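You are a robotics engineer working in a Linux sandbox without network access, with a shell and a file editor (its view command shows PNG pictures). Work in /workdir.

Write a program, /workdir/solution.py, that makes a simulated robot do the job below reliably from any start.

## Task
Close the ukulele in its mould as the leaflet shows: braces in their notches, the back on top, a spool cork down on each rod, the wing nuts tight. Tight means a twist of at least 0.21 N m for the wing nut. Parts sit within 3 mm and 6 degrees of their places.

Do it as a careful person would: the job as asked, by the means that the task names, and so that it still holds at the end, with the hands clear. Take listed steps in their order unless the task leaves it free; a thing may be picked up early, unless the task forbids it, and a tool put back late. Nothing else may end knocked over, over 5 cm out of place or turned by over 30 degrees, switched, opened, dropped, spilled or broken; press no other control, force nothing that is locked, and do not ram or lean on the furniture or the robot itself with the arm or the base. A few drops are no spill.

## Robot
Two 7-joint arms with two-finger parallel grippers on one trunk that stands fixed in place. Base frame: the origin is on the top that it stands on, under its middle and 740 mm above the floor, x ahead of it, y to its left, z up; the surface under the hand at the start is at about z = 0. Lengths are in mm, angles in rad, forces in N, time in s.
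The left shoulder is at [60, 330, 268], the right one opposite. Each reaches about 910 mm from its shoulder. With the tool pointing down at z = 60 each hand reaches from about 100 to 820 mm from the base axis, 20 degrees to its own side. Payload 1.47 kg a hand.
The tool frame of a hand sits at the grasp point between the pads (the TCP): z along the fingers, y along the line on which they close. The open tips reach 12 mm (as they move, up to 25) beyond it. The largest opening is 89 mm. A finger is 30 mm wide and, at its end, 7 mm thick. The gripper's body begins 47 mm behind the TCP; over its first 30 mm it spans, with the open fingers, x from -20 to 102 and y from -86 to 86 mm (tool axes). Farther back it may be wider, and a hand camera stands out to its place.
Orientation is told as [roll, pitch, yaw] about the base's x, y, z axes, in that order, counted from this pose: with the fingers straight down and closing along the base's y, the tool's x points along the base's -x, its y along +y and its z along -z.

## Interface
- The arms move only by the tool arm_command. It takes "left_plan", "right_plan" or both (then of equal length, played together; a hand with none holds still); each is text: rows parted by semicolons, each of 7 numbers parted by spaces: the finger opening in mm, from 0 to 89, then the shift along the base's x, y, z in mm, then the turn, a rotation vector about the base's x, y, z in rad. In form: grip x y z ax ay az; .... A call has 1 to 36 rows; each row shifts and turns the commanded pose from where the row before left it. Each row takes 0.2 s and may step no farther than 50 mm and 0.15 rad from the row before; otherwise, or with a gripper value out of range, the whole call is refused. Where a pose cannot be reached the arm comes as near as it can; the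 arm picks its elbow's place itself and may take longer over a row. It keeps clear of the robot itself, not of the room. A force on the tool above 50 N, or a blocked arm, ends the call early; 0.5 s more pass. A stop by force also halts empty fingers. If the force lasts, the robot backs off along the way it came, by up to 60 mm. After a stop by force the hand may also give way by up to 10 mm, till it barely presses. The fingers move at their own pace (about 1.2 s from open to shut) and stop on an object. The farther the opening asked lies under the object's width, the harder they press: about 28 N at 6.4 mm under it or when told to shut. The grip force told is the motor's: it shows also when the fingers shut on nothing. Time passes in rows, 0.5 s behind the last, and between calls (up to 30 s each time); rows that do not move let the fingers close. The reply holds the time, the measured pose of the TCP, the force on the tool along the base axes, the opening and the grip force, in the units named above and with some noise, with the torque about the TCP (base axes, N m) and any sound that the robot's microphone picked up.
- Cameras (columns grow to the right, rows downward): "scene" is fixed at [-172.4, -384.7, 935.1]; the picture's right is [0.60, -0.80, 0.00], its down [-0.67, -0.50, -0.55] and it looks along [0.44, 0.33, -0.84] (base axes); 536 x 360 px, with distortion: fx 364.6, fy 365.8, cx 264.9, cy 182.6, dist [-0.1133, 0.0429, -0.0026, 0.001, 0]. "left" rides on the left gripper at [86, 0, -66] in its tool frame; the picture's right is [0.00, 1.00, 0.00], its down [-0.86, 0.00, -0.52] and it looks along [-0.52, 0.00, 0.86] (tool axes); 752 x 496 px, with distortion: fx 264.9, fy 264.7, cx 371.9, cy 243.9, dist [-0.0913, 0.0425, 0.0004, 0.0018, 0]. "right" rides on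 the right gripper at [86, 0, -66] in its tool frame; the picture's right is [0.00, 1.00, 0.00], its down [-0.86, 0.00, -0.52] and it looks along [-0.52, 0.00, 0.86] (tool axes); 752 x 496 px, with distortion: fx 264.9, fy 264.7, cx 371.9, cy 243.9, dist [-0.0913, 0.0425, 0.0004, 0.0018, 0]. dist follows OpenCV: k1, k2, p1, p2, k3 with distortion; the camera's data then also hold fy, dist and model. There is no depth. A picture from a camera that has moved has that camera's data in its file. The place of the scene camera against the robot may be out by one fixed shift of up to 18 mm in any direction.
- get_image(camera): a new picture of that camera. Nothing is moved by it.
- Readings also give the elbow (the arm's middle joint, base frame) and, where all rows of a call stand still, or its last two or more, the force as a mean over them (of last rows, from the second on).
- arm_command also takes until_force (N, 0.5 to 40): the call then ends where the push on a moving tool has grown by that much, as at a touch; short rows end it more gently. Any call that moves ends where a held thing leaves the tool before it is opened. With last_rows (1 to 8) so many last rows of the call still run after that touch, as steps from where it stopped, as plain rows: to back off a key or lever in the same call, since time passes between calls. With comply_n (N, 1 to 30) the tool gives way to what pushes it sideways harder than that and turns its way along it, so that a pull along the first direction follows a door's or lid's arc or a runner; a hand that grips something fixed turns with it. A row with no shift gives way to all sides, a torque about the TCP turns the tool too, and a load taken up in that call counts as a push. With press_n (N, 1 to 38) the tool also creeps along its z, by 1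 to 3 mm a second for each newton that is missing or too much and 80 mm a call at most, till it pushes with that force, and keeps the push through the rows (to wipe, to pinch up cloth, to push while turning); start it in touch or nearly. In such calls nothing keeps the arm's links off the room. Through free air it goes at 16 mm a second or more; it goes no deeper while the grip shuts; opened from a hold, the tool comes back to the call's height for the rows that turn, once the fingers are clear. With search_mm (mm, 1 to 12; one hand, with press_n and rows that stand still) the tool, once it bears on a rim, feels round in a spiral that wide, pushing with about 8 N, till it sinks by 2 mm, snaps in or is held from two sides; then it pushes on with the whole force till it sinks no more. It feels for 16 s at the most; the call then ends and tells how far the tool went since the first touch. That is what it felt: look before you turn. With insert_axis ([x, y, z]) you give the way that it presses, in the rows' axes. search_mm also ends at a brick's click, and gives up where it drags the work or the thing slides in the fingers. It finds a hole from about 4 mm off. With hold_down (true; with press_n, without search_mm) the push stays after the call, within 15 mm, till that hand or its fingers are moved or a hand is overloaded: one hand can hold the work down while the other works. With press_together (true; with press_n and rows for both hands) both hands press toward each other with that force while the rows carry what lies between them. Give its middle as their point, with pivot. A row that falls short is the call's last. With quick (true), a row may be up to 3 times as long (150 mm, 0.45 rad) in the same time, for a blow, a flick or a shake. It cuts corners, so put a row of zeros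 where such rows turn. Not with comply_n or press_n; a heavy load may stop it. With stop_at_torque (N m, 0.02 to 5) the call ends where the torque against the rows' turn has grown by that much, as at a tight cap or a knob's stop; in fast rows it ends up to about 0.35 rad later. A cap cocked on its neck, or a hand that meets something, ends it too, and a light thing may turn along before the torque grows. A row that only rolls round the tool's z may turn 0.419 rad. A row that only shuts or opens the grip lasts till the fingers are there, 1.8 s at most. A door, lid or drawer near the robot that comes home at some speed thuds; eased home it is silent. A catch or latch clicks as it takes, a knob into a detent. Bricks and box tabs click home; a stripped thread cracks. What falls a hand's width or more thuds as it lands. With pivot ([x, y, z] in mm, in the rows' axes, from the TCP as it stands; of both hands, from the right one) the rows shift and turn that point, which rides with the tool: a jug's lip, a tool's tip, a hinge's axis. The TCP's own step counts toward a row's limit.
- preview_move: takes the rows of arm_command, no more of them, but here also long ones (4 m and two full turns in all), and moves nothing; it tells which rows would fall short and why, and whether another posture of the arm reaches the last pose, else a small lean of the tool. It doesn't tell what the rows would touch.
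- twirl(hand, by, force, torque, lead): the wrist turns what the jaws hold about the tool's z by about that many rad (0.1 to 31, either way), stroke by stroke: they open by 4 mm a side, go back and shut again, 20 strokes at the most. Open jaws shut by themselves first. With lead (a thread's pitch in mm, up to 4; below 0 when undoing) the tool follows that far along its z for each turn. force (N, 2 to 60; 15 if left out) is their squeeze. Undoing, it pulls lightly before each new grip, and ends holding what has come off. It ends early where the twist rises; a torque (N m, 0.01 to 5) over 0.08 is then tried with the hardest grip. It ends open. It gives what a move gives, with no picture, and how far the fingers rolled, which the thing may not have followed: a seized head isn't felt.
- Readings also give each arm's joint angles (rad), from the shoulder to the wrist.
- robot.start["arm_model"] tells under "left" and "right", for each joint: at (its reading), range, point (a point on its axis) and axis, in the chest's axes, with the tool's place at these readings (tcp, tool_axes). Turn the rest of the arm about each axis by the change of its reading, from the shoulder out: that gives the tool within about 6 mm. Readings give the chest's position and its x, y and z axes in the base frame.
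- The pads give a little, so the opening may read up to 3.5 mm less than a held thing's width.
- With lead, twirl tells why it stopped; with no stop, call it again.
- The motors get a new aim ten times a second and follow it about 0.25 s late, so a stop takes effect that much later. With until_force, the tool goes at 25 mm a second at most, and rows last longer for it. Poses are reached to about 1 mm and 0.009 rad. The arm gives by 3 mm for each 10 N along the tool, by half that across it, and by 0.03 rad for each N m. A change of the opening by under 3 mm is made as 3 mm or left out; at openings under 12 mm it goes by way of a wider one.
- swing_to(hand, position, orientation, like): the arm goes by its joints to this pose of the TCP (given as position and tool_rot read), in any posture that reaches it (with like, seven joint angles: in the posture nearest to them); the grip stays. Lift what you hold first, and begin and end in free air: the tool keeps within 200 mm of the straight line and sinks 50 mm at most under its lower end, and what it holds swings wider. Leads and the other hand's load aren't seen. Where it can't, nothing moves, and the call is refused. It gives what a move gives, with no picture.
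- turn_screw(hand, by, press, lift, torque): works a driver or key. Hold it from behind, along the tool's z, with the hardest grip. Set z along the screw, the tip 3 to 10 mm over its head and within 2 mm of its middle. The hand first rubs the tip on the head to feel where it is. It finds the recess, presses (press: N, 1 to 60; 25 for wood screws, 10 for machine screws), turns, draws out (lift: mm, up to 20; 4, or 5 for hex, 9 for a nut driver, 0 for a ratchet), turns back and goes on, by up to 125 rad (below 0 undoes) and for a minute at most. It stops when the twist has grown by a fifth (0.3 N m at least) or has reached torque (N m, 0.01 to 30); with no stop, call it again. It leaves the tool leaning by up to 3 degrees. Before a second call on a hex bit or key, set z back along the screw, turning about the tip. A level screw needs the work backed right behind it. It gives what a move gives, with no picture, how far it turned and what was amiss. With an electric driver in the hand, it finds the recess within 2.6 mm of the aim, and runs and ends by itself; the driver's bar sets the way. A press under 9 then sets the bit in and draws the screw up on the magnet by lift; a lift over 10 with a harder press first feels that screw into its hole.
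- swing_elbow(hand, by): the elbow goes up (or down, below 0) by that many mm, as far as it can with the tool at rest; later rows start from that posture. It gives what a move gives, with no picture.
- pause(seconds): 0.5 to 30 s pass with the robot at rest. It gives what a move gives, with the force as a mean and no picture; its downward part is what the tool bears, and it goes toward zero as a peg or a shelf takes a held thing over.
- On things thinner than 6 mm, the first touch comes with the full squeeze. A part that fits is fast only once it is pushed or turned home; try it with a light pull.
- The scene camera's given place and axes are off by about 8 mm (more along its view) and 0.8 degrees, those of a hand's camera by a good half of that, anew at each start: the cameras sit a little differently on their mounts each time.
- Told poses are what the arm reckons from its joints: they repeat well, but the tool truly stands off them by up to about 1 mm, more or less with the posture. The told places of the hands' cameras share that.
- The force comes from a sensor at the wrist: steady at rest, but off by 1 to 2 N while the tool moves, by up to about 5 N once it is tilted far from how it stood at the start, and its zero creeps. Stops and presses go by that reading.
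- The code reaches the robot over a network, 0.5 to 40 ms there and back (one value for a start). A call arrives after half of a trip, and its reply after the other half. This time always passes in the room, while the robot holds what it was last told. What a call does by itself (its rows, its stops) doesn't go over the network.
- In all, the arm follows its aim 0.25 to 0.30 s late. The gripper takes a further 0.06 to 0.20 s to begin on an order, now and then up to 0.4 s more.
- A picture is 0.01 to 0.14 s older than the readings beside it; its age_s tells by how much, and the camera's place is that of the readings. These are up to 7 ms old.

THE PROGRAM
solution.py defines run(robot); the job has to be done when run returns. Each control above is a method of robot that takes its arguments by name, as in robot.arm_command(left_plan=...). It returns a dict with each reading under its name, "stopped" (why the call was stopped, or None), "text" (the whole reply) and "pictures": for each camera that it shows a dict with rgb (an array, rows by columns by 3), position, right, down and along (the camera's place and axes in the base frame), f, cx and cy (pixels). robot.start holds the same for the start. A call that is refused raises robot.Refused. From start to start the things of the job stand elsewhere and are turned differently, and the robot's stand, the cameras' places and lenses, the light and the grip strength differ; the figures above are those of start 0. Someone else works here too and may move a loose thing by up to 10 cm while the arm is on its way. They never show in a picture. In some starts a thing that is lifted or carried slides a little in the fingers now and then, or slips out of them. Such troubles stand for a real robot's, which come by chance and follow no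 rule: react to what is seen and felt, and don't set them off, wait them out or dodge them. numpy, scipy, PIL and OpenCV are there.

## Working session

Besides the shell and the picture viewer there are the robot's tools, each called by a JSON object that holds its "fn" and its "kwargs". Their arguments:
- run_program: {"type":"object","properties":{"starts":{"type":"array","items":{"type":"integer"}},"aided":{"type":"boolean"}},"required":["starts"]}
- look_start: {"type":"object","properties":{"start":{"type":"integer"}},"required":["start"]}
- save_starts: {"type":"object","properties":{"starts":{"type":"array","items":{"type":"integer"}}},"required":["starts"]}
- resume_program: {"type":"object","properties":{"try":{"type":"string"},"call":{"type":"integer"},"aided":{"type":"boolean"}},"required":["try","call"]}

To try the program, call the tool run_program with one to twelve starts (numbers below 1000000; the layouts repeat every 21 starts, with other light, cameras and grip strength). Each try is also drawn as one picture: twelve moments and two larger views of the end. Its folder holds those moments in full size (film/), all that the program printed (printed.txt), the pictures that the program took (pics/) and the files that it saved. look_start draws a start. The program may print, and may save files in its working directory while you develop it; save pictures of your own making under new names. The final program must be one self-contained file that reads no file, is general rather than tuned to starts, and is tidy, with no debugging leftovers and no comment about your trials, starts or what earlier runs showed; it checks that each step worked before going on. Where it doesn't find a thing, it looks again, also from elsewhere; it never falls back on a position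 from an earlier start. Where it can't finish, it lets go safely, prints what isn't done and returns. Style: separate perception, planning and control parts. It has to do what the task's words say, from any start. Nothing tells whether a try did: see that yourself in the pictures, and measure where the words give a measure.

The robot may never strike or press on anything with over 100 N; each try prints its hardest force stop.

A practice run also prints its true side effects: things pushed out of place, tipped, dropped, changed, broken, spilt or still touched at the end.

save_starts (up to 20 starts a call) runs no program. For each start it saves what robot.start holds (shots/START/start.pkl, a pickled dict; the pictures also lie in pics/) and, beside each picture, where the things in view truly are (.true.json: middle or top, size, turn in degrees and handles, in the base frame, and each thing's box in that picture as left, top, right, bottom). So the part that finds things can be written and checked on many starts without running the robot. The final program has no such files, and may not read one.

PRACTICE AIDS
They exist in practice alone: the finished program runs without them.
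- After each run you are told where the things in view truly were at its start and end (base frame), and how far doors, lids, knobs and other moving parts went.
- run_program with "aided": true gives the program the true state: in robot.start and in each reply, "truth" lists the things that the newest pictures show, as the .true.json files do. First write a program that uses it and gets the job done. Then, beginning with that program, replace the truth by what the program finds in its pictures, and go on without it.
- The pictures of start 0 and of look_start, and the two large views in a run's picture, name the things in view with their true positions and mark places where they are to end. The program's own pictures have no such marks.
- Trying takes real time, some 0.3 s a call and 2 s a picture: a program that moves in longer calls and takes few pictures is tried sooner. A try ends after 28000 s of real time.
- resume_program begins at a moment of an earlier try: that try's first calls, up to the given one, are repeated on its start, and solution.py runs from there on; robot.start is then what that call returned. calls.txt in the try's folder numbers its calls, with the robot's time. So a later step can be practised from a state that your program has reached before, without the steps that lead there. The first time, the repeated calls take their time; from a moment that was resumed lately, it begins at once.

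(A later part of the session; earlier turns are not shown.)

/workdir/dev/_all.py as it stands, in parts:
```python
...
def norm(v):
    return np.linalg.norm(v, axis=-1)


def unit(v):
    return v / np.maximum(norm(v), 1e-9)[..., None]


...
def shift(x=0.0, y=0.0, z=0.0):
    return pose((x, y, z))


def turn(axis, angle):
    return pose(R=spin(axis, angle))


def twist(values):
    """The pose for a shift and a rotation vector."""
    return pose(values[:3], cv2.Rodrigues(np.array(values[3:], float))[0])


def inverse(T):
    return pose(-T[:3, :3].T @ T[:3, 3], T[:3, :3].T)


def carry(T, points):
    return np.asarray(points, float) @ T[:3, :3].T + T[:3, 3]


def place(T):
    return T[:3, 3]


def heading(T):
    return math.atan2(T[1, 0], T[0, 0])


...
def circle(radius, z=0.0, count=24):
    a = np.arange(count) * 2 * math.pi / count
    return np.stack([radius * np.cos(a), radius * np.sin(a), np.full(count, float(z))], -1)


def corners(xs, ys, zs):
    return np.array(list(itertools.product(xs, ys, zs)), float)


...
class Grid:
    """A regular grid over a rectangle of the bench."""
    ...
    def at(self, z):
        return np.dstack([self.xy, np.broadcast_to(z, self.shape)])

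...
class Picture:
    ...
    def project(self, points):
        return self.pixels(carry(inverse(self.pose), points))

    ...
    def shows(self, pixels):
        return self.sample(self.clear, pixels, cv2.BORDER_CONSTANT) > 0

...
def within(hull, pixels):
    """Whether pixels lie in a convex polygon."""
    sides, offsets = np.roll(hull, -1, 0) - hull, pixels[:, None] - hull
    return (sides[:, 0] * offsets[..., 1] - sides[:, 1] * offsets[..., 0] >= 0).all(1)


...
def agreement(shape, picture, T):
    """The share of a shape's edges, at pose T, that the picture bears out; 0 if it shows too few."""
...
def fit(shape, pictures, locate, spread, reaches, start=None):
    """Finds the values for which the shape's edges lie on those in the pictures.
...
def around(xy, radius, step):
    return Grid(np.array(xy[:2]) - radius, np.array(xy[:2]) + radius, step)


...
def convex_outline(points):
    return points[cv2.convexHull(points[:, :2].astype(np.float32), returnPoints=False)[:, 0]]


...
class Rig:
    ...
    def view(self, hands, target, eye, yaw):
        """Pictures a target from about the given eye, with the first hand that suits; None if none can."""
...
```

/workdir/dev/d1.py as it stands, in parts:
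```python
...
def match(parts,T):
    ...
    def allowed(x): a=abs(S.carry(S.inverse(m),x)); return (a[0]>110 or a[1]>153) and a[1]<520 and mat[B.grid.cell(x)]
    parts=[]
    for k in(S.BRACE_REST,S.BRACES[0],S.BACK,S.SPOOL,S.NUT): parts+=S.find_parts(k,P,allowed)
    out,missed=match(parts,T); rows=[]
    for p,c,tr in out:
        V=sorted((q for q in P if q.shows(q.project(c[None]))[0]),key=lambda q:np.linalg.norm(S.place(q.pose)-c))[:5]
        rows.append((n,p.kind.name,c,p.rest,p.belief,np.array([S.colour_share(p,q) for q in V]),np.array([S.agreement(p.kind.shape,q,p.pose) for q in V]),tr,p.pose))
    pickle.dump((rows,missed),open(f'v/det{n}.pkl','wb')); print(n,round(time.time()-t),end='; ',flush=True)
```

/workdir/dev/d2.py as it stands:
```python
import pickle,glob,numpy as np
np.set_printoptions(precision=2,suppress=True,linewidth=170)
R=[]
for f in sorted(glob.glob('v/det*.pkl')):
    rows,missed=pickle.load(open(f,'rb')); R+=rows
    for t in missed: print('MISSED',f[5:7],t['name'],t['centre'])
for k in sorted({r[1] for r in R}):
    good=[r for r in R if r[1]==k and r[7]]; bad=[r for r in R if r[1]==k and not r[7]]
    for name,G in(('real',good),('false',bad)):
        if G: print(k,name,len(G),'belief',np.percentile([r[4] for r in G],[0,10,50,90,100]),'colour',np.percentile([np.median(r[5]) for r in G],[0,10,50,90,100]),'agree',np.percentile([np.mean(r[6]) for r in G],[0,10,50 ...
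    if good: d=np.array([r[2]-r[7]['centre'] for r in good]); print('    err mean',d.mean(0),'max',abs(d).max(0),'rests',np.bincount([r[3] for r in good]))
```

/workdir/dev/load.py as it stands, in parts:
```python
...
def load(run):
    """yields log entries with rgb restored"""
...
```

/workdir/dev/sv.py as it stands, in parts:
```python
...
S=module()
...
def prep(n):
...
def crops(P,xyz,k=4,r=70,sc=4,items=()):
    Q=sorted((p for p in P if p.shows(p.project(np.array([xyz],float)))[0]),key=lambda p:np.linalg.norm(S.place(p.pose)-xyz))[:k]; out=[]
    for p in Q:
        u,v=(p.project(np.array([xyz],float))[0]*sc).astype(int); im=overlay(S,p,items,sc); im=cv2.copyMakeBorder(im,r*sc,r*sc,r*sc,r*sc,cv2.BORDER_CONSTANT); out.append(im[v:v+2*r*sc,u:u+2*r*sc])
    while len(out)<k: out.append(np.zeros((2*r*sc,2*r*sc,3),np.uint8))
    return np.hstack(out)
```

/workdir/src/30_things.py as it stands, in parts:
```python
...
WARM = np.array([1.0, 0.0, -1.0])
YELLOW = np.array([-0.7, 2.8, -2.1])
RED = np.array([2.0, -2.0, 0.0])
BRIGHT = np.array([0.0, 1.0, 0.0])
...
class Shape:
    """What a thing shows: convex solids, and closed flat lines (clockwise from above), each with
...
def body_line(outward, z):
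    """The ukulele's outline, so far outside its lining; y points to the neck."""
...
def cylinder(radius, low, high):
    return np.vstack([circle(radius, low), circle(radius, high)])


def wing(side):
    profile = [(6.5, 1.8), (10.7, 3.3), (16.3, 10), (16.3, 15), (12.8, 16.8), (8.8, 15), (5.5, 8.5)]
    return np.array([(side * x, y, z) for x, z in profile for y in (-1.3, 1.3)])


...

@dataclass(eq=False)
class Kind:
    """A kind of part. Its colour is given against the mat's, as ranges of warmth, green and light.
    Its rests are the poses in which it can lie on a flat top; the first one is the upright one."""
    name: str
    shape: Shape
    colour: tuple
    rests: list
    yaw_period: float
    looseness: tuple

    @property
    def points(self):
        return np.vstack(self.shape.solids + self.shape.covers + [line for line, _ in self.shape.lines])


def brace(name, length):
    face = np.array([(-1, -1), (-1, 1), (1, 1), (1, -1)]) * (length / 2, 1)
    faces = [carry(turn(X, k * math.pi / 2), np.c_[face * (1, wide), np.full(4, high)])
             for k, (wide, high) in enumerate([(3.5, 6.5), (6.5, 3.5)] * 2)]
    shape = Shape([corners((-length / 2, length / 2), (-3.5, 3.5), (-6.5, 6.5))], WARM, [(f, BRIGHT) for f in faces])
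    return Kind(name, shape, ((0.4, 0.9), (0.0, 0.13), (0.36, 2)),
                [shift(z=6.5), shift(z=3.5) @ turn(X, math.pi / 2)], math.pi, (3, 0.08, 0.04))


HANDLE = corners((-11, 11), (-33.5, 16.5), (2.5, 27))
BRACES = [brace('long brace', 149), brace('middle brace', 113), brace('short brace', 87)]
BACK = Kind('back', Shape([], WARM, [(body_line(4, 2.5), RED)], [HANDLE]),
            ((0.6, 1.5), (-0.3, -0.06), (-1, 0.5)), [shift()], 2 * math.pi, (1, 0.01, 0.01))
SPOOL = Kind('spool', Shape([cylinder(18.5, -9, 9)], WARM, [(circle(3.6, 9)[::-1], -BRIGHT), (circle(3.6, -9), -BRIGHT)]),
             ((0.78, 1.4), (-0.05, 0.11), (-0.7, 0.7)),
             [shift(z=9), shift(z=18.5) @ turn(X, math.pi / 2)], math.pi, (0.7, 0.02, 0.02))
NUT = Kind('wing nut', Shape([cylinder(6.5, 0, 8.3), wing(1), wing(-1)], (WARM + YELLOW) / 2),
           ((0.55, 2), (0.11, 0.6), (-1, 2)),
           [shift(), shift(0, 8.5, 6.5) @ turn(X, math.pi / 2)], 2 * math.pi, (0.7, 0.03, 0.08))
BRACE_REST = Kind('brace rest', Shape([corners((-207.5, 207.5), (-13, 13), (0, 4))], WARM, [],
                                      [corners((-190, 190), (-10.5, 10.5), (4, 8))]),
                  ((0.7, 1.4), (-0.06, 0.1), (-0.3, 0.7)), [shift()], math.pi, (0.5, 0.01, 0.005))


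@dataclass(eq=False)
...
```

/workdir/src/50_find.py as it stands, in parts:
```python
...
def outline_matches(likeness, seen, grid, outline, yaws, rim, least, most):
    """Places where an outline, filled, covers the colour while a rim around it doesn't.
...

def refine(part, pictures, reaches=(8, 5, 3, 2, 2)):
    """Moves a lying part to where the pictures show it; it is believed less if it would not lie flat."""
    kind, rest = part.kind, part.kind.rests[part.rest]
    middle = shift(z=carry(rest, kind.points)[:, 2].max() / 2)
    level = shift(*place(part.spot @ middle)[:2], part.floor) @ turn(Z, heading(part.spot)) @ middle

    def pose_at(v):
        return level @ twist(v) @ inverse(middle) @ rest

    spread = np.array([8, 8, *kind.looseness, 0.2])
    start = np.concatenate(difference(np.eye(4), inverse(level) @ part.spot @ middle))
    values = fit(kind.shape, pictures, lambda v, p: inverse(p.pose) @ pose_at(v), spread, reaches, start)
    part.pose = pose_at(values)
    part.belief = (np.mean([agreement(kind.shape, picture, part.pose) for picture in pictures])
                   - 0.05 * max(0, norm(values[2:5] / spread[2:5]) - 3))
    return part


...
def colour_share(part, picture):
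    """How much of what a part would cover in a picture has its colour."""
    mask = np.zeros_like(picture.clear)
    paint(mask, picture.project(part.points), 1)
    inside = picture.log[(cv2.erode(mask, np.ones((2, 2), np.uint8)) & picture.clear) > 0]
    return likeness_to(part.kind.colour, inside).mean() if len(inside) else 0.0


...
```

View /workdir/v/a.png

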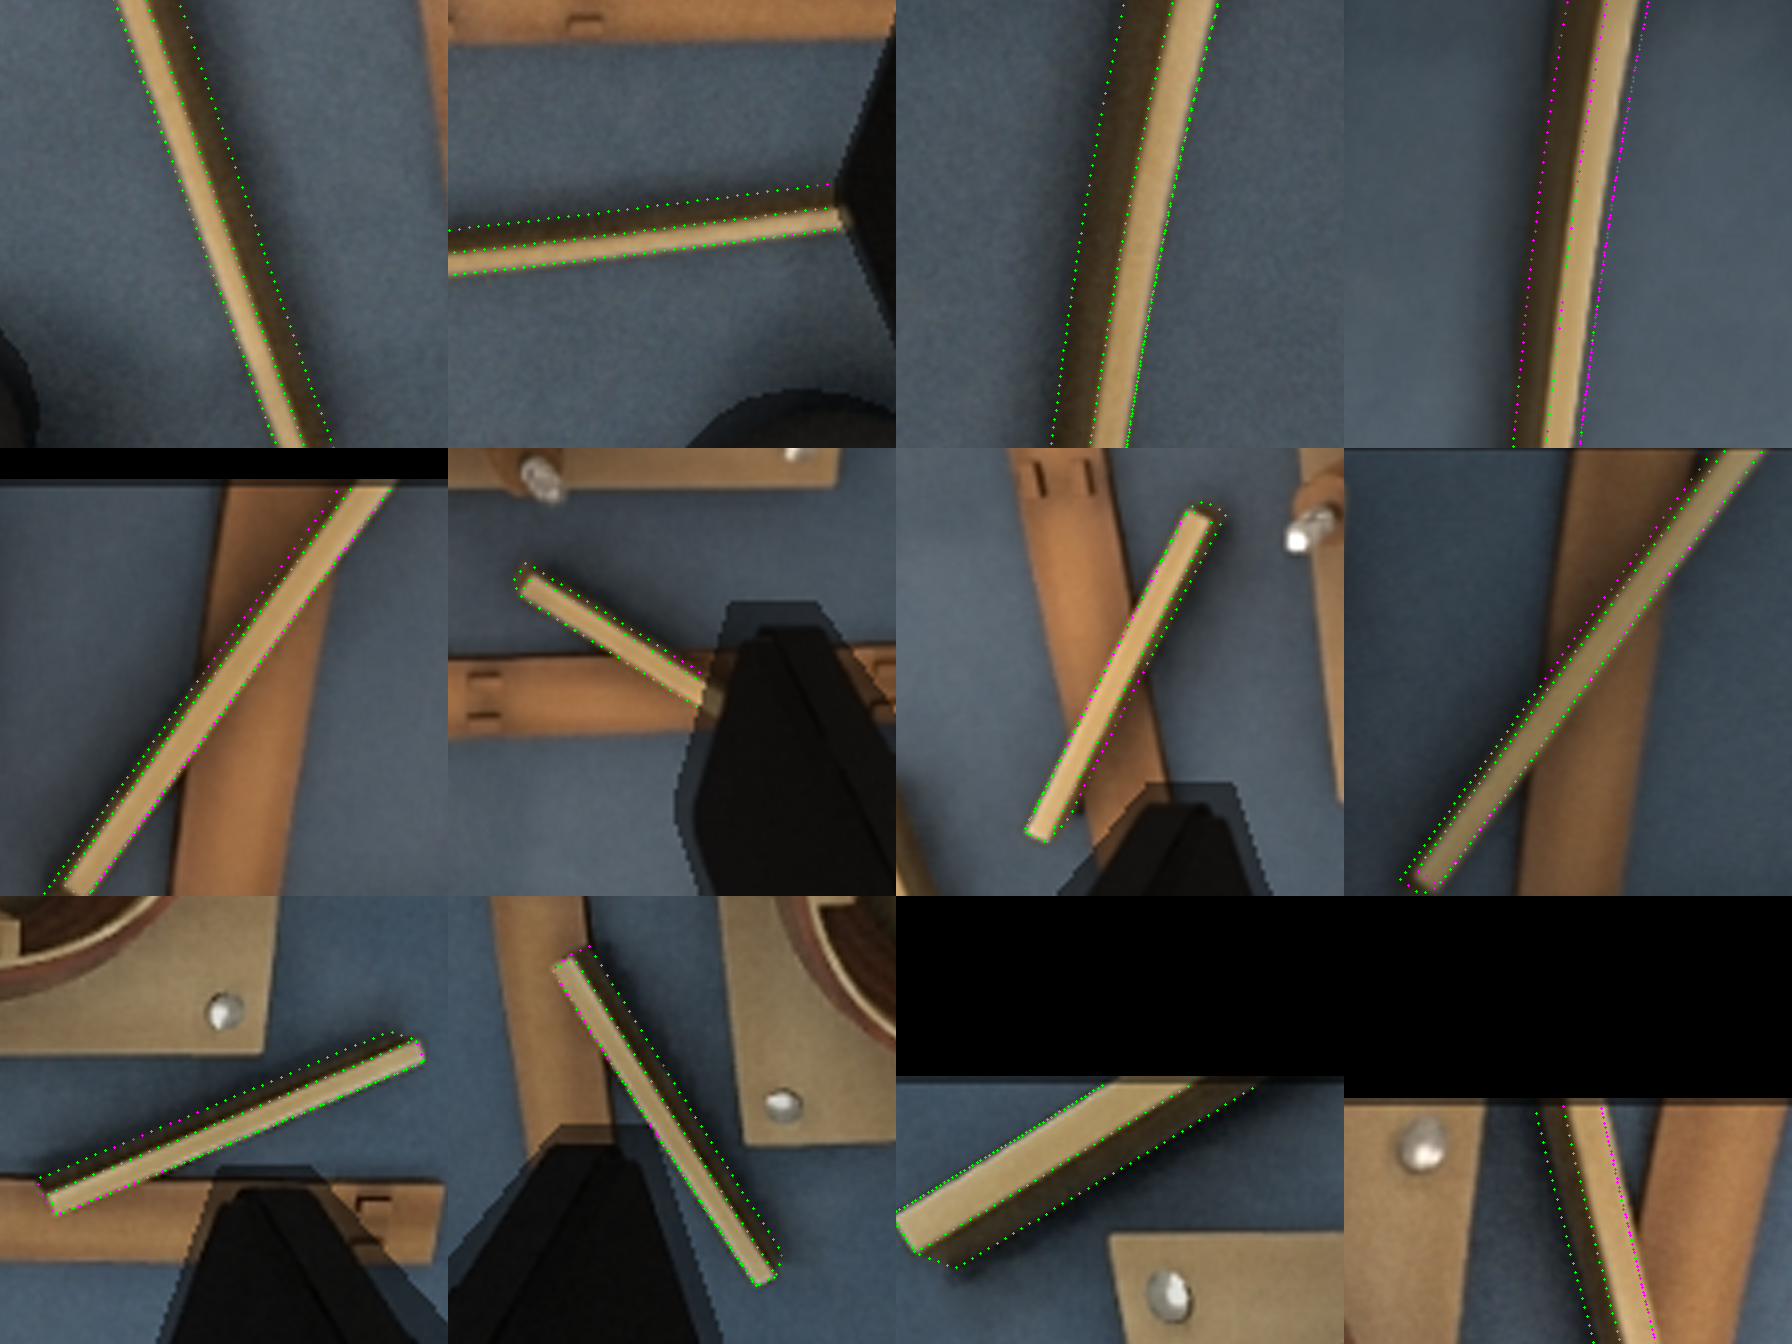

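```bash
cd /workdir; python3 - <<'E'
p='src/30_things.py'; s=open(p).read()
a=s.index("@dataclass(eq=False)\nclass Kind:"); 
s=s[:a]+'''@dataclass(eq=False)
class Kind:
    """A kind of part. Its colour is given against the mat's, as ranges of warmth, green and light.
    Its rests are the poses in which it can lie on a flat top, the upright one first, each with
    how much better it has to fit a picture than the others to be believed."""
    name: str
    shape: Shape
    colour: tuple
    rests: list
    doubts: tuple = (0,)
    count: int = 1

    @property
    def points(self):
        return np.vstack(self.shape.solids + self.shape.covers + [line for line, _ in self.shape.lines])

    @property
    def length(self):
        return np.ptp(self.points[:, 0])


def brace(name, length):
    face = np.array([(-1, -1), (-1, 1), (1, 1), (1, -1)]) * (length / 2, 1)
    faces = [carry(turn(X, k * math.pi / 2), np.c_[face * (1, wide), np.full(4, high)])
             for k, (wide, high) in enumerate([(3.5, 6.5), (6.5, 3.5)] * 2)]
    shape = Shape([corners((-length / 2, length / 2), (-3.5, 3.5), (-6.5, 6.5))], WARM, [(f, BRIGHT) for f in faces])
    return Kind(name, shape, ((0.4, 0.9), (0.0, 0.13), (0.36, 2)),
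                [shift(z=6.5), shift(z=3.5) @ turn(X, math.pi / 2)], (0, 0.03))


HANDLE = corners((-11, 11), (-33.5, 16.5), (2.5, 27))
BRACES = [brace('long brace', 149), brace('middle brace', 113), brace('short brace', 87)]
BACK = Kind('back', Shape([], WARM, [(body_line(4, 2.5), RED)], [HANDLE]),
            ((0.6, 1.5), (-0.3, -0.06), (-1, 0.5)), [shift()])
SPOOL = Kind('spool', Shape([cylinder(18.5, -9, 9)], WARM, [(circle(3.6, 9)[::-1], -BRIGHT), (circle(3.6, -9), -BRIGHT)]),
             ((0.78, 1.4), (-0.05, 0.11), (-0.7, 0.7)),
             [shift(z=9), shift(z=18.5) @ turn(X, math.pi / 2)], (0, 0.1), 5)
NUT = Kind('wing nut', Shape([cylinder(6.5, 0, 8.3), wing(1), wing(-1)], (WARM + YELLOW) / 2),
           ((0.55, 2), (0.11, 0.6), (-1, 2)), [shift(), shift(0, 8.5, 6.5) @ turn(X, math.pi / 2)], (0.03, 0), 5)
BRACE_REST = Kind('brace rest', Shape([corners((-207.5, 207.5), (-13, 13), (0, 4))], WARM, [],
                                      [corners((-190, 190), (-10.5, 10.5), (4, 8))]),
                  ((0.7, 1.4), (-0.06, 0.1), (-0.3, 0.7)), [shift()])


@dataclass(eq=False)
class Part:
    """A part that was seen: where, in which of its rests, and how surely (0 to 1)."""
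    kind: Kind
    pose: np.ndarray
    rest: int = 0
    belief: float = 0.0

    @property
    def points(self):
        return carry(self.pose, self.kind.points)

    @property
    def spot(self):
        """The frame on the top under it, with x along the part's own x."""
        return self.pose @ inverse(self.kind.rests[self.rest])


'''
open(p,'w').write(s)
p='src/50_find.py'; s=open(p).read()
a=s.index("def refine(part")
s=s[:a]+'''class Floor:
    """The mat and the flat tops on it, each a convex outline with its height."""

    def __init__(self, tops=()):
        self.tops = [(convex_outline(points)[:, :2], height) for points, height in tops]

    def height(self, points):
        height = np.zeros(len(points))
        for outline, top in self.tops:
            height[within(outline, points[:, :2])] = top
        return height

    def spot(self, kind, near):
        """The frame under a part that has settled about there; a brace may lean from one top to another."""
        level = shift(*place(near)[:2]) @ turn(Z, heading(near))
        run = np.linspace(0.5, kind.length / 2 if kind in BRACES else 1, 40)
        behind, ahead = (self.height(carry(level, side * run[:, None] * X)) for side in (-1, 1))
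        slopes = (ahead - behind[:, None]) / (run + run[:, None])
        middles = behind[:, None] + slopes * run[:, None]
        return level @ shift(z=middles.max()) @ turn(Y, -math.atan(slopes.flat[middles.argmax()]))


def refine(part, pictures, floor, reaches=(8, 5, 3, 2, 2)):
    """Moves a lying part to where the pictures show it."""
    kind, rest = part.kind, part.kind.rests[part.rest]
    spread = (8, 8, 0.5, 0.04, 0.015, 0.2) if kind in BRACES else (8, 8, 0.4, 0.01, 0.01, 0.3)
    for stage in (reaches[:-2], reaches[-2:]):
        spot = floor.spot(kind, part.spot)
        values = fit(kind.shape, pictures, lambda v, p: inverse(p.pose) @ spot @ twist(v) @ rest, spread, stage)
        part.pose = spot @ twist(values) @ rest
    part.belief = np.mean([agreement(kind.shape, picture, part.pose) for picture in pictures]) - kind.doubts[part.rest]
    return part


def seen_from_above(pictures, colour, points):
    """How well the pictures fit a colour at some points, and whether any shows them; steep views count most."""
    total = weights = 0.0
    for picture in pictures:
        likeness, seen = picture.likeness(colour, points)
        weight = seen * unit(place(picture.pose) - points)[..., 2] ** 12
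        total, weights = total + weight * likeness, weights + weight
    return (total / np.maximum(weights, 1e-9)).astype(np.float32), weights > 0


def best_views(pictures, points, count):
    """The nearest and steepest pictures that show the points, taken from different places."""
    def merit(picture):
        sight = place(picture.pose) - points.mean(0)
        return picture.shows(picture.project(points)).mean() ** 3 * unit(sight)[2] ** 3 / norm(sight)

    views = []
    for picture in sorted((picture for picture in pictures if merit(picture) > 0), key=merit, reverse=True):
        if all(norm(place(picture.pose) - place(view.pose)) > 40 for view in views):
            views.append(picture)
    return views[:count]


def brace_at(spot, pictures, height):
    """The kind of brace whose length fits a pale bar best, its spot, and a score."""
    run, matches = np.arange(-170.0, 171.0), []
    lines = [spot @ turn(Z, yaw) @ shift(0, side) for yaw in np.radians((-3, -1.5, 0, 1.5, 3)) for side in (-1.5, 0, 1.5)]
    pale, shown = seen_from_above(pictures, BRACES[0].colour,
                                  np.array([carry(line, run[:, None] * X + height * Z) for line in lines]))
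    for (line, profile), kind in itertools.product(zip(lines, 2.5 * pale - shown), BRACES):
        scores = np.convolve(np.minimum(profile, 1), np.ones(int(kind.length)), 'same') * (abs(run) < kind.length / 2)
        matches.append((kind, line @ shift(run[scores.argmax()]), scores.max()))
    return max(matches, key=lambda match: match[2])


def guesses_in(pictures, kind, grid, level, allowed):
    """For each likely place of such a part on a top of that level, its score and the ways it may lie there."""
    def matches(height, outline, yaws, rim, least):
        likeness, seen = seen_from_above(pictures, kind.colour, grid.at(level + height))
        return [(score, spot) for score, spot in
                outline_matches(likeness, seen, grid, outline, np.radians(yaws), rim, least, 30) if allowed(place(spot))]

    if kind in BRACES:
        bar = convex_outline(corners((-40, 40), (-2.5, 2.5), (0,)))
        bars = [brace_at(spot, pictures, level + 12) for _, spot in matches(12, bar, range(0, 180, 4), 9, 0.25)]
        return [(score / like.length, [Part(like, spot @ rest, i) for i, rest in enumerate(like.rests)])
                for like, spot, score in sorted(bars, key=lambda bar: -bar[2]) if score > 0.3 * like.length]
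    if kind is BRACE_REST:
        found, yaws = matches(4, convex_outline(kind.points), range(0, 180, 2), 14, 0.3)[:2], [0]
    elif kind is BACK:
        found, yaws = matches(2, body_line(4, 0), range(0, 360, 6), 16, 0.35)[:2], [0, 180]
    elif kind is SPOOL:
        found, yaws = matches(14, circle(17), [0], 12, 0.3)[:10], range(0, 180, 30)
    else:
        found, yaws = matches(7, circle(14), [0], 12, 0.12)[:10], range(0, 360, 30)
    return [(score, [Part(kind, spot @ turn(Z, math.radians(yaw)) @ rest, i) for i, rest in enumerate(kind.rests)
                     for yaw in (yaws[:1] if kind is SPOOL and not i else yaws)]) for score, spot in found]


def overlaps(a, b):
    """Whether two findings stand for the same part."""
    if a.kind in BRACES and b.kind in BRACES:
        along, across = abs(carry(inverse(a.spot), place(b.spot))[:2])
        return along < a.kind.length / 2 + 30 and across < 8 and abs(a.spot[:3, 0] @ b.spot[:3, 0]) > 0.97
    return a.kind is b.kind and norm(place(a.pose) - place(b.pose)) < a.kind.length / 2


def find_parts(kind, pictures, grid, floor, allowed, level=0.0):
    """The parts of a kind (of any length, for braces) within a grid, surest first."""
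    found = []
    for score, guesses in guesses_in(pictures, kind, grid, level, allowed):
        if any(overlaps(part, guesses[0]) for part in found):
            continue
        views = best_views(pictures, guesses[0].points + level * Z, 4)
        if not views:
            continue
        guesses = sorted((refine(guess, views[:2], floor, (6, 4, 2)) for guess in guesses), key=lambda g: -g.belief)
        views = sorted(views, key=lambda view: -agreement(guesses[0].kind.shape, view, guesses[0].pose))[:3]
        part = max((refine(guess, views, floor, (4, 3, 2, 2)) for guess in guesses[:3]), key=lambda g: g.belief)
        part.score = score
        if part.belief > 0.55 and not any(overlaps(other, part) for other in found):
            found.append(part)
    return sorted(found, key=lambda part: -part.belief)


'''
open(p,'w').write(s)
p='dev/d1.py'; s=open(p).read()
s=s.replace("    for k in(S.BRACE_REST,S.BRACES[0],S.BACK,S.SPOOL,S.NUT): parts+=S.find_parts(k,P,allowed)\n","""    G=S.Grid((-60,m[1,3]-520),(760,m[1,3]+480),2); parts=S.find_parts(S.BRACE_REST,P,G,S.Floor(),allowed); F=S.Floor([(p.points,4) for p in parts[:1]])
    for k in(S.BRACES[0],S.BACK,S.SPOOL,S.NUT): parts+=S.find_parts(k,P,G,F,allowed)
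""").replace("np.array([S.colour_share(p,q) for q in V])","np.array([p.score])")
open(p,'w').write(s)
E
(python3 dev/d1.py $(seq 22 31) & python3 dev/d1.py $(seq 32 42); wait); echo; python3 dev/d2.py
```

```text
32 9; 22 9; 33 9; 23 9; 34 9; 24 9; 35 9; 25 9; 36 9; 26 9; 37 9; 27 9; 38 9; 28 9; 29 9; 39 9; 30 8; 40 9; 31 9; 41 8; 42 9; 
MISSED 25 long brace [198.0, 25.0, 11.0]
MISSED 32 middle brace [175.0, 153.0, 11.0]
MISSED 41 short brace [129.0, 245.0, 7.0]
back real 21 belief [0.94 0.99 1.   1.   1.  ] colour [0.75 0.76 0.77 0.79 0.79] agree [0.67 0.7  0.85 0.91 0.94]
    err mean [ -0.5   -0.47 -13.75] max [ 1.99  1.78 14.57] rests [21]
brace rest real 21 belief [0.84 0.94 0.97 1.   1.  ] colour [0.71 0.75 0.83 0.85 0.85] agree [0.58 0.77 0.94 0.99 1.  ]
    err mean [-0.25 -0.35 -0.19] max [1.57 3.2  1.45] rests [21]
long brace real 20 belief [0.59 0.71 0.92 0.96 0.97] colour [0.9  0.97 0.98 0.99 0.99] agree [0.52 0.64 0.8  0.93 0.97]
long brace false 5 belief [0.56 0.56 0.59 0.8  0.88] colour [0.56 0.64 0.91 0.94 0.96] agree [0.48 0.48 0.49 0.73 0.86]
    err mean [-0.4  -0.35 -0.85] max [2.1  1.93 2.51] rests [20]
middle brace real 20 belief [0.75 0.77 0.93 0.96 0.98] colour [0.97 0.98 0.98 0.99 0.99] agree [0.54 0.63 0.83 0.95 0.96]
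    err mean [-0.18  0.2  -1.04] max [1.62 1.83 2.19] rests [19  1]
short brace real 20 belief [0.69 0.8  0.91 0.96 0.99] colour [0.95 0.96 0.97 0.98 0.99] agree [0.59 0.74 0.86 0.95 0.97]
    err mean [-0.46 -0.16 -0.57] max [2.35 2.95 1.79] rests [19  1]
spool real 105 belief [0.67 0.78 0.87 0.92 0.96] colour [0.72 0.84 0.86 0.88 0.9 ] agree [0.52 0.68 0.81 0.88 0.92]
spool false 3 belief [0.56 0.56 0.57 0.6  0.6 ] colour [0.42 0.42 0.43 0.45 0.45] agree [0.19 0.2  0.25 0.29 0.3 ]
    err mean [-0.23 -0.04  0.27] max [2.09 2.61 0.76] rests [105]
wing nut real 105 belief [0.63 0.8  0.92 0.98 1.  ] colour [0.33 0.36 0.41 0.44 0.45] agree [0.26 0.65 0.83 0.91 0.97]
    err mean [-0.34  0.02 -0.55] max [1.97 2.79 0.77] rests [  0 105]
```

```bash
cd /workdir; python3 - <<'E'
import sys; sys.path.insert(0,'dev')
from sv import *
R=[]
for f in sorted(glob.glob('v/det*.pkl')): R+=pickle.load(open(f,'rb'))[0]
for r in R:
    if not r[7] or r[4]<.7: print('false' if not r[7] else 'weak',r[0],r[1],r[2].round(),r[3],round(r[4],2),r[5])
rows=[]
for n,x in((25,(198,25,11)),(32,(175,153,11)),(41,(129,245,7))):
    cams,P,M,T=prep(n); V=S.best_views(P,np.array([x],float),3); im=crops(V,x,3,56,4)
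    G=S.around(x,112,1); L,seen=S.seen_from_above(P,S.BRACES[0].colour,G.at(12)); L=cv2.resize((L[::-1,::-1]*255).astype(np.uint8),(448,448))
    rows.append(np.hstack([im,np.dstack([L]*3)]))
    for sc,g in S.guesses_in(P,S.BRACES[0],S.around(x,100,2),0,lambda x:True)[:5]: print(n,g[0].kind.name,S.place(g[0].pose).round(),round(sc,2))
cv2.imwrite('v/a.png',np.vstack(rows))
E
```

```text
weak 22 long brace [240.  25.   6.] 0 0.69 [0.9]
weak 23 wing nut [ 320. -127.    6.] 1 0.63 [0.45]
false 25 spool [333. 426.  18.] 1 0.56 [0.42]
false 26 long brace [ 373. -114.    7.] 0 0.56 [0.91]
weak 28 spool [ 402. -135.    9.] 0 0.69 [0.76]
weak 29 spool [ 335. -136.    9.] 0 0.68 [0.76]
weak 30 wing nut [ 267. -127.    6.] 1 0.68 [0.35]
false 32 long brace [194. 152.  10.] 0 0.67 [0.75]
weak 32 long brace [170.  10.  10.] 0 0.59 [0.99]
false 33 long brace [ 375. -114.    6.] 0 0.57 [0.92]
false 36 spool [326. 259.  18.] 1 0.6 [0.43]
weak 37 short brace [174. 323.   9.] 0 0.69 [0.95]
false 38 long brace [377.  87.   7.] 0 0.59 [0.96]
false 39 spool [366. 336.  18.] 1 0.57 [0.45]
false 41 long brace [115. 274.   6.] 0 0.88 [0.56]
weak 42 spool [329. -86.   9.] 0 0.67 [0.72]
25 long brace [196.  26.   6.] 0.99
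25 long brace [196.  26.   6.] 0.99
25 long brace [196.  26.   6.] 0.99
25 long brace [362. -10.   6.] 0.5
32 long brace [251. 114.   6.] 1.0
32 long brace [252. 113.   6.] 1.0
32 long brace [251. 114.   6.] 1.0
32 long brace [170.  11.   6.] 0.99
32 long brace [193. 153.   6.] 0.75
41 long brace [114. 274.   6.] 0.56
```

View /workdir/v/a.png

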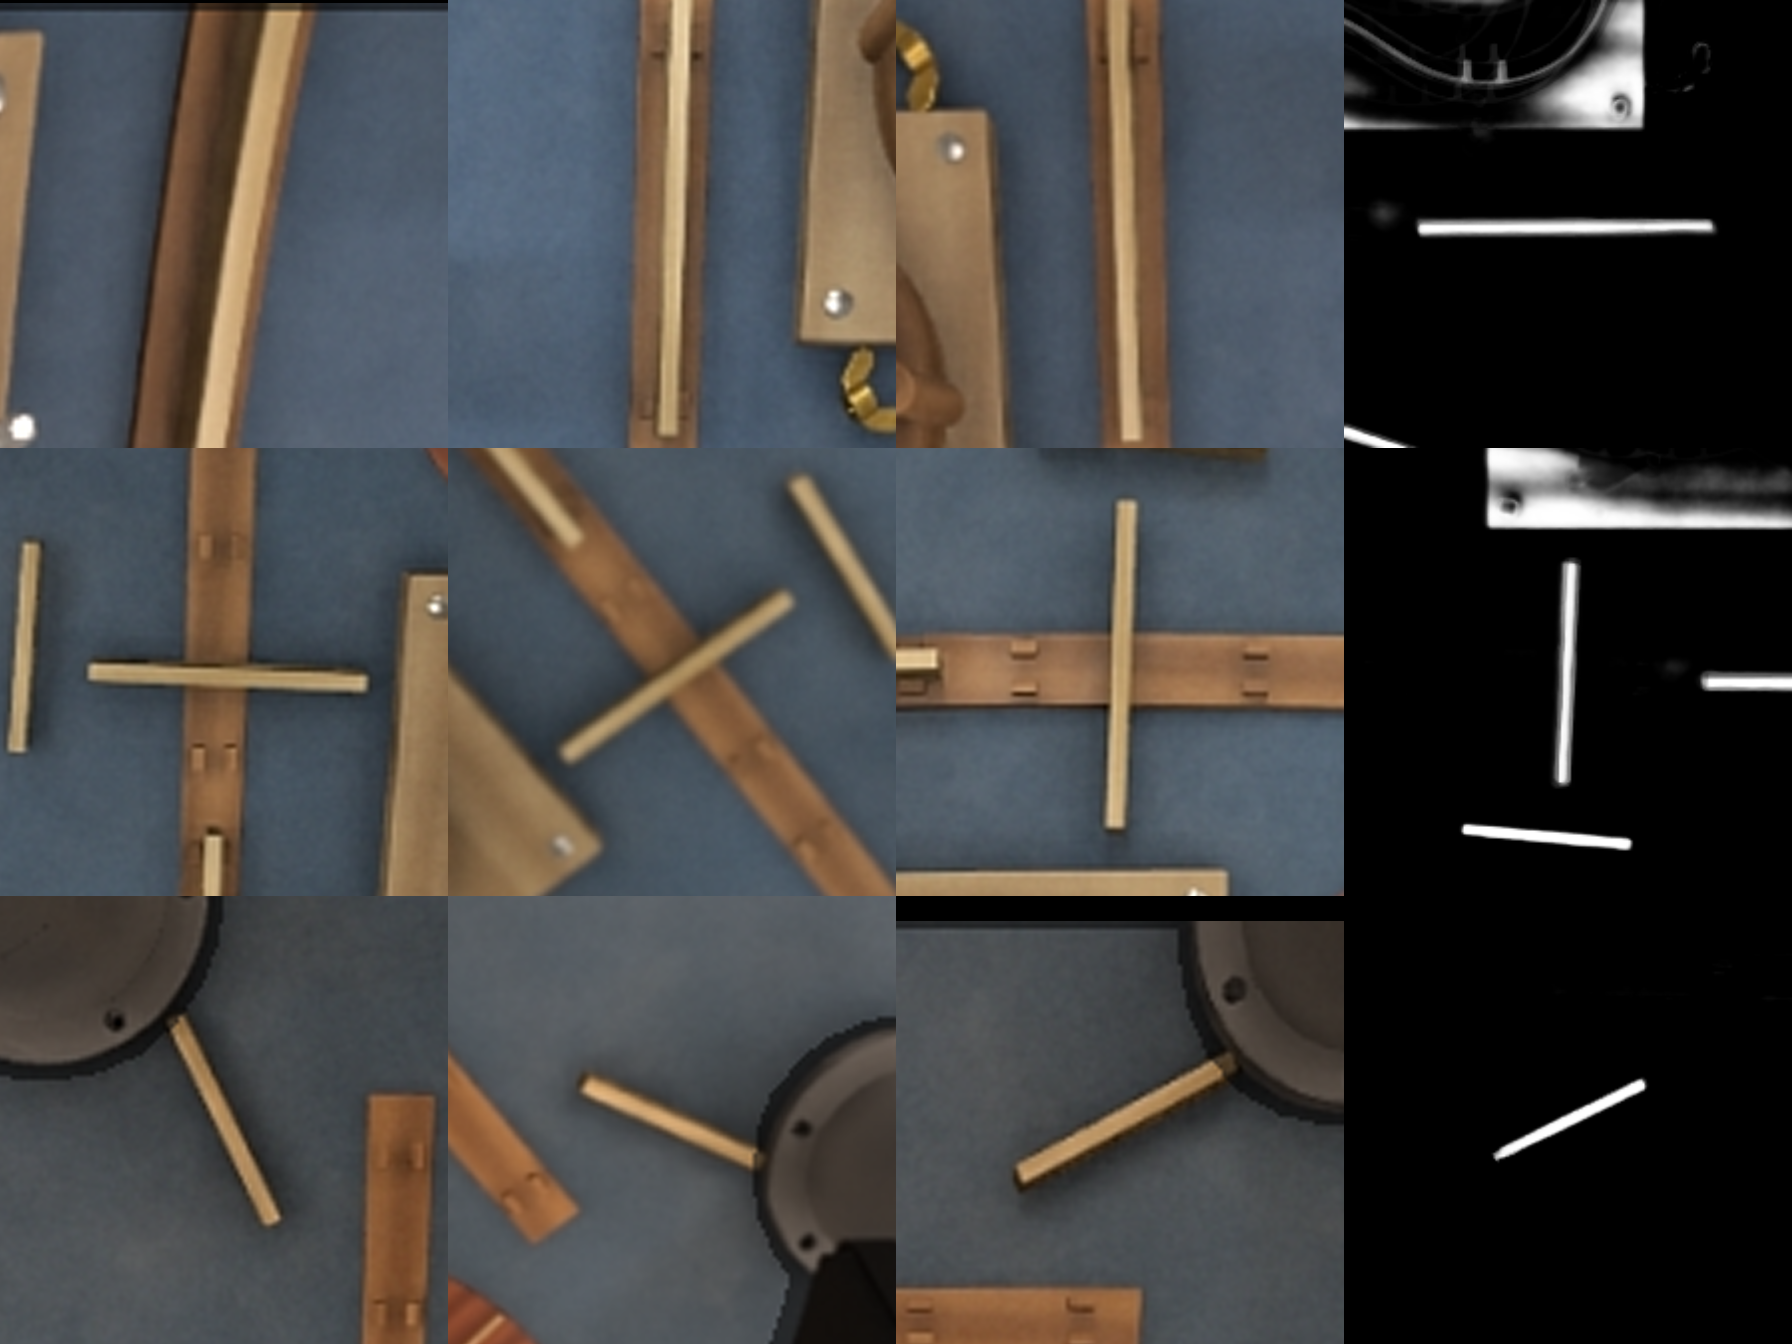

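```bash
cd /workdir; python3 - <<'E'
p='src/30_things.py'; s=open(p).read()
s=s.replace("RED = np.array","OLIVE = np.array([-1.6, 4.0, -2.4])\nRED = np.array")
s=s.replace("(-6.5, 6.5))], WARM,","(-6.5, 6.5))], OLIVE,")
open(p,'w').write(s)
p='src/50_find.py'; s=open(p).read()
a=s.index("    run, matches = np.arange(-170.0"); b=s.index("def guesses_in")
s=s[:a]+'''    run, matches = np.arange(-170.0, 171.0), []
    lines = [spot @ turn(Z, yaw) @ shift(0, side) for yaw in np.radians((-3, -1.5, 0, 1.5, 3)) for side in (-1.5, 0, 1.5)]
    (pale, shown), (left, _), (right, _) = (
        seen_from_above(pictures, BRACES[0].colour, np.array([carry(line, run[:, None] * X + (0, side, height))
                                                              for line in lines])) for side in (0, 9, -9))
    profiles = np.where(shown, np.clip(3 * (pale - np.minimum(left, right)) - 1, -1, 1), -0.3)
    for (line, profile), kind in itertools.product(zip(lines, profiles), BRACES):
        scores = np.convolve(profile, np.ones(int(kind.length)), 'same') * (abs(run) < kind.length / 2)
        matches.append((kind, line @ shift(run[scores.argmax()]), scores.max()))
    return max(matches, key=lambda match: match[2])


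'''+s[b:]
s=s.replace("score > 0.3 * like.length","score > 0.5 * like.length").replace("matches(14, circle(17), [0], 12, 0.3)","matches(14, circle(17), [0], 12, 0.4)")
s=s.replace('''        part.score = score
        if part.belief > 0.55 and not any(overlaps(other, part) for other in found):
            found.append(part)
''','''        if part.belief > 0.45 and not any(overlaps(other, part) for other in found):
            part.belief += score
            part.score = score
            found.append(part)
''')
open(p,'w').write(s)
E
(python3 dev/d1.py $(seq 22 31) & python3 dev/d1.py $(seq 32 42); wait) >/dev/null; python3 dev/d2.py
```

```text
back real 21 belief [1.7  1.75 1.77 1.79 1.79] colour [0.75 0.76 0.77 0.79 0.79] agree [0.67 0.7  0.85 0.91 0.94]
    err mean [ -0.5   -0.47 -13.75] max [ 1.99  1.78 14.57] rests [21]
brace rest real 21 belief [1.6  1.71 1.8  1.85 1.85] colour [0.71 0.75 0.83 0.85 0.85] agree [0.58 0.77 0.94 0.99 1.  ]
    err mean [-0.25 -0.35 -0.19] max [1.57 3.2  1.45] rests [21]
long brace real 21 belief [1.72 1.75 1.92 1.96 1.97] colour [0.97 0.98 0.99 1.   1.  ] agree [0.57 0.66 0.85 0.95 0.98]
long brace false 12 belief [1.08 1.09 1.4  1.54 1.61] colour [0.58 0.59 0.92 1.   1.  ] agree [0.23 0.32 0.41 0.48 0.5 ]
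    err mean [-0.48 -0.33 -0.8 ] max [2.23 1.94 2.4 ] rests [21]
middle brace real 21 belief [1.83 1.85 1.92 1.96 1.96] colour [0.98 0.98 0.99 0.99 1.  ] agree [0.48 0.62 0.83 0.94 0.95]
    err mean [-0.06  0.18 -1.06] max [2.38 1.64 2.45] rests [20  1]
short brace real 21 belief [1.77 1.86 1.92 1.94 1.98] colour [0.96 0.97 0.98 0.99 0.99] agree [0.63 0.74 0.86 0.94 0.95]
    err mean [-0.38 -0.16 -0.66] max [2.12 2.91 1.99] rests [20  1]
spool real 105 belief [1.39 1.64 1.73 1.79 1.81] colour [0.72 0.84 0.86 0.88 0.9 ] agree [0.52 0.68 0.81 0.88 0.92]
spool false 15 belief [0.89 0.91 0.96 1.   1.03] colour [0.41 0.42 0.43 0.45 0.47] agree [0.19 0.21 0.27 0.32 0.49]
    err mean [-0.23 -0.04  0.27] max [2.09 2.61 0.76] rests [105]
wing nut real 105 belief [1.03 1.23 1.32 1.37 1.4 ] colour [0.33 0.36 0.41 0.44 0.45] agree [0.26 0.65 0.83 0.91 0.97]
    err mean [-0.34  0.02 -0.55] max [1.97 2.79 0.77] rests [  0 105]
```

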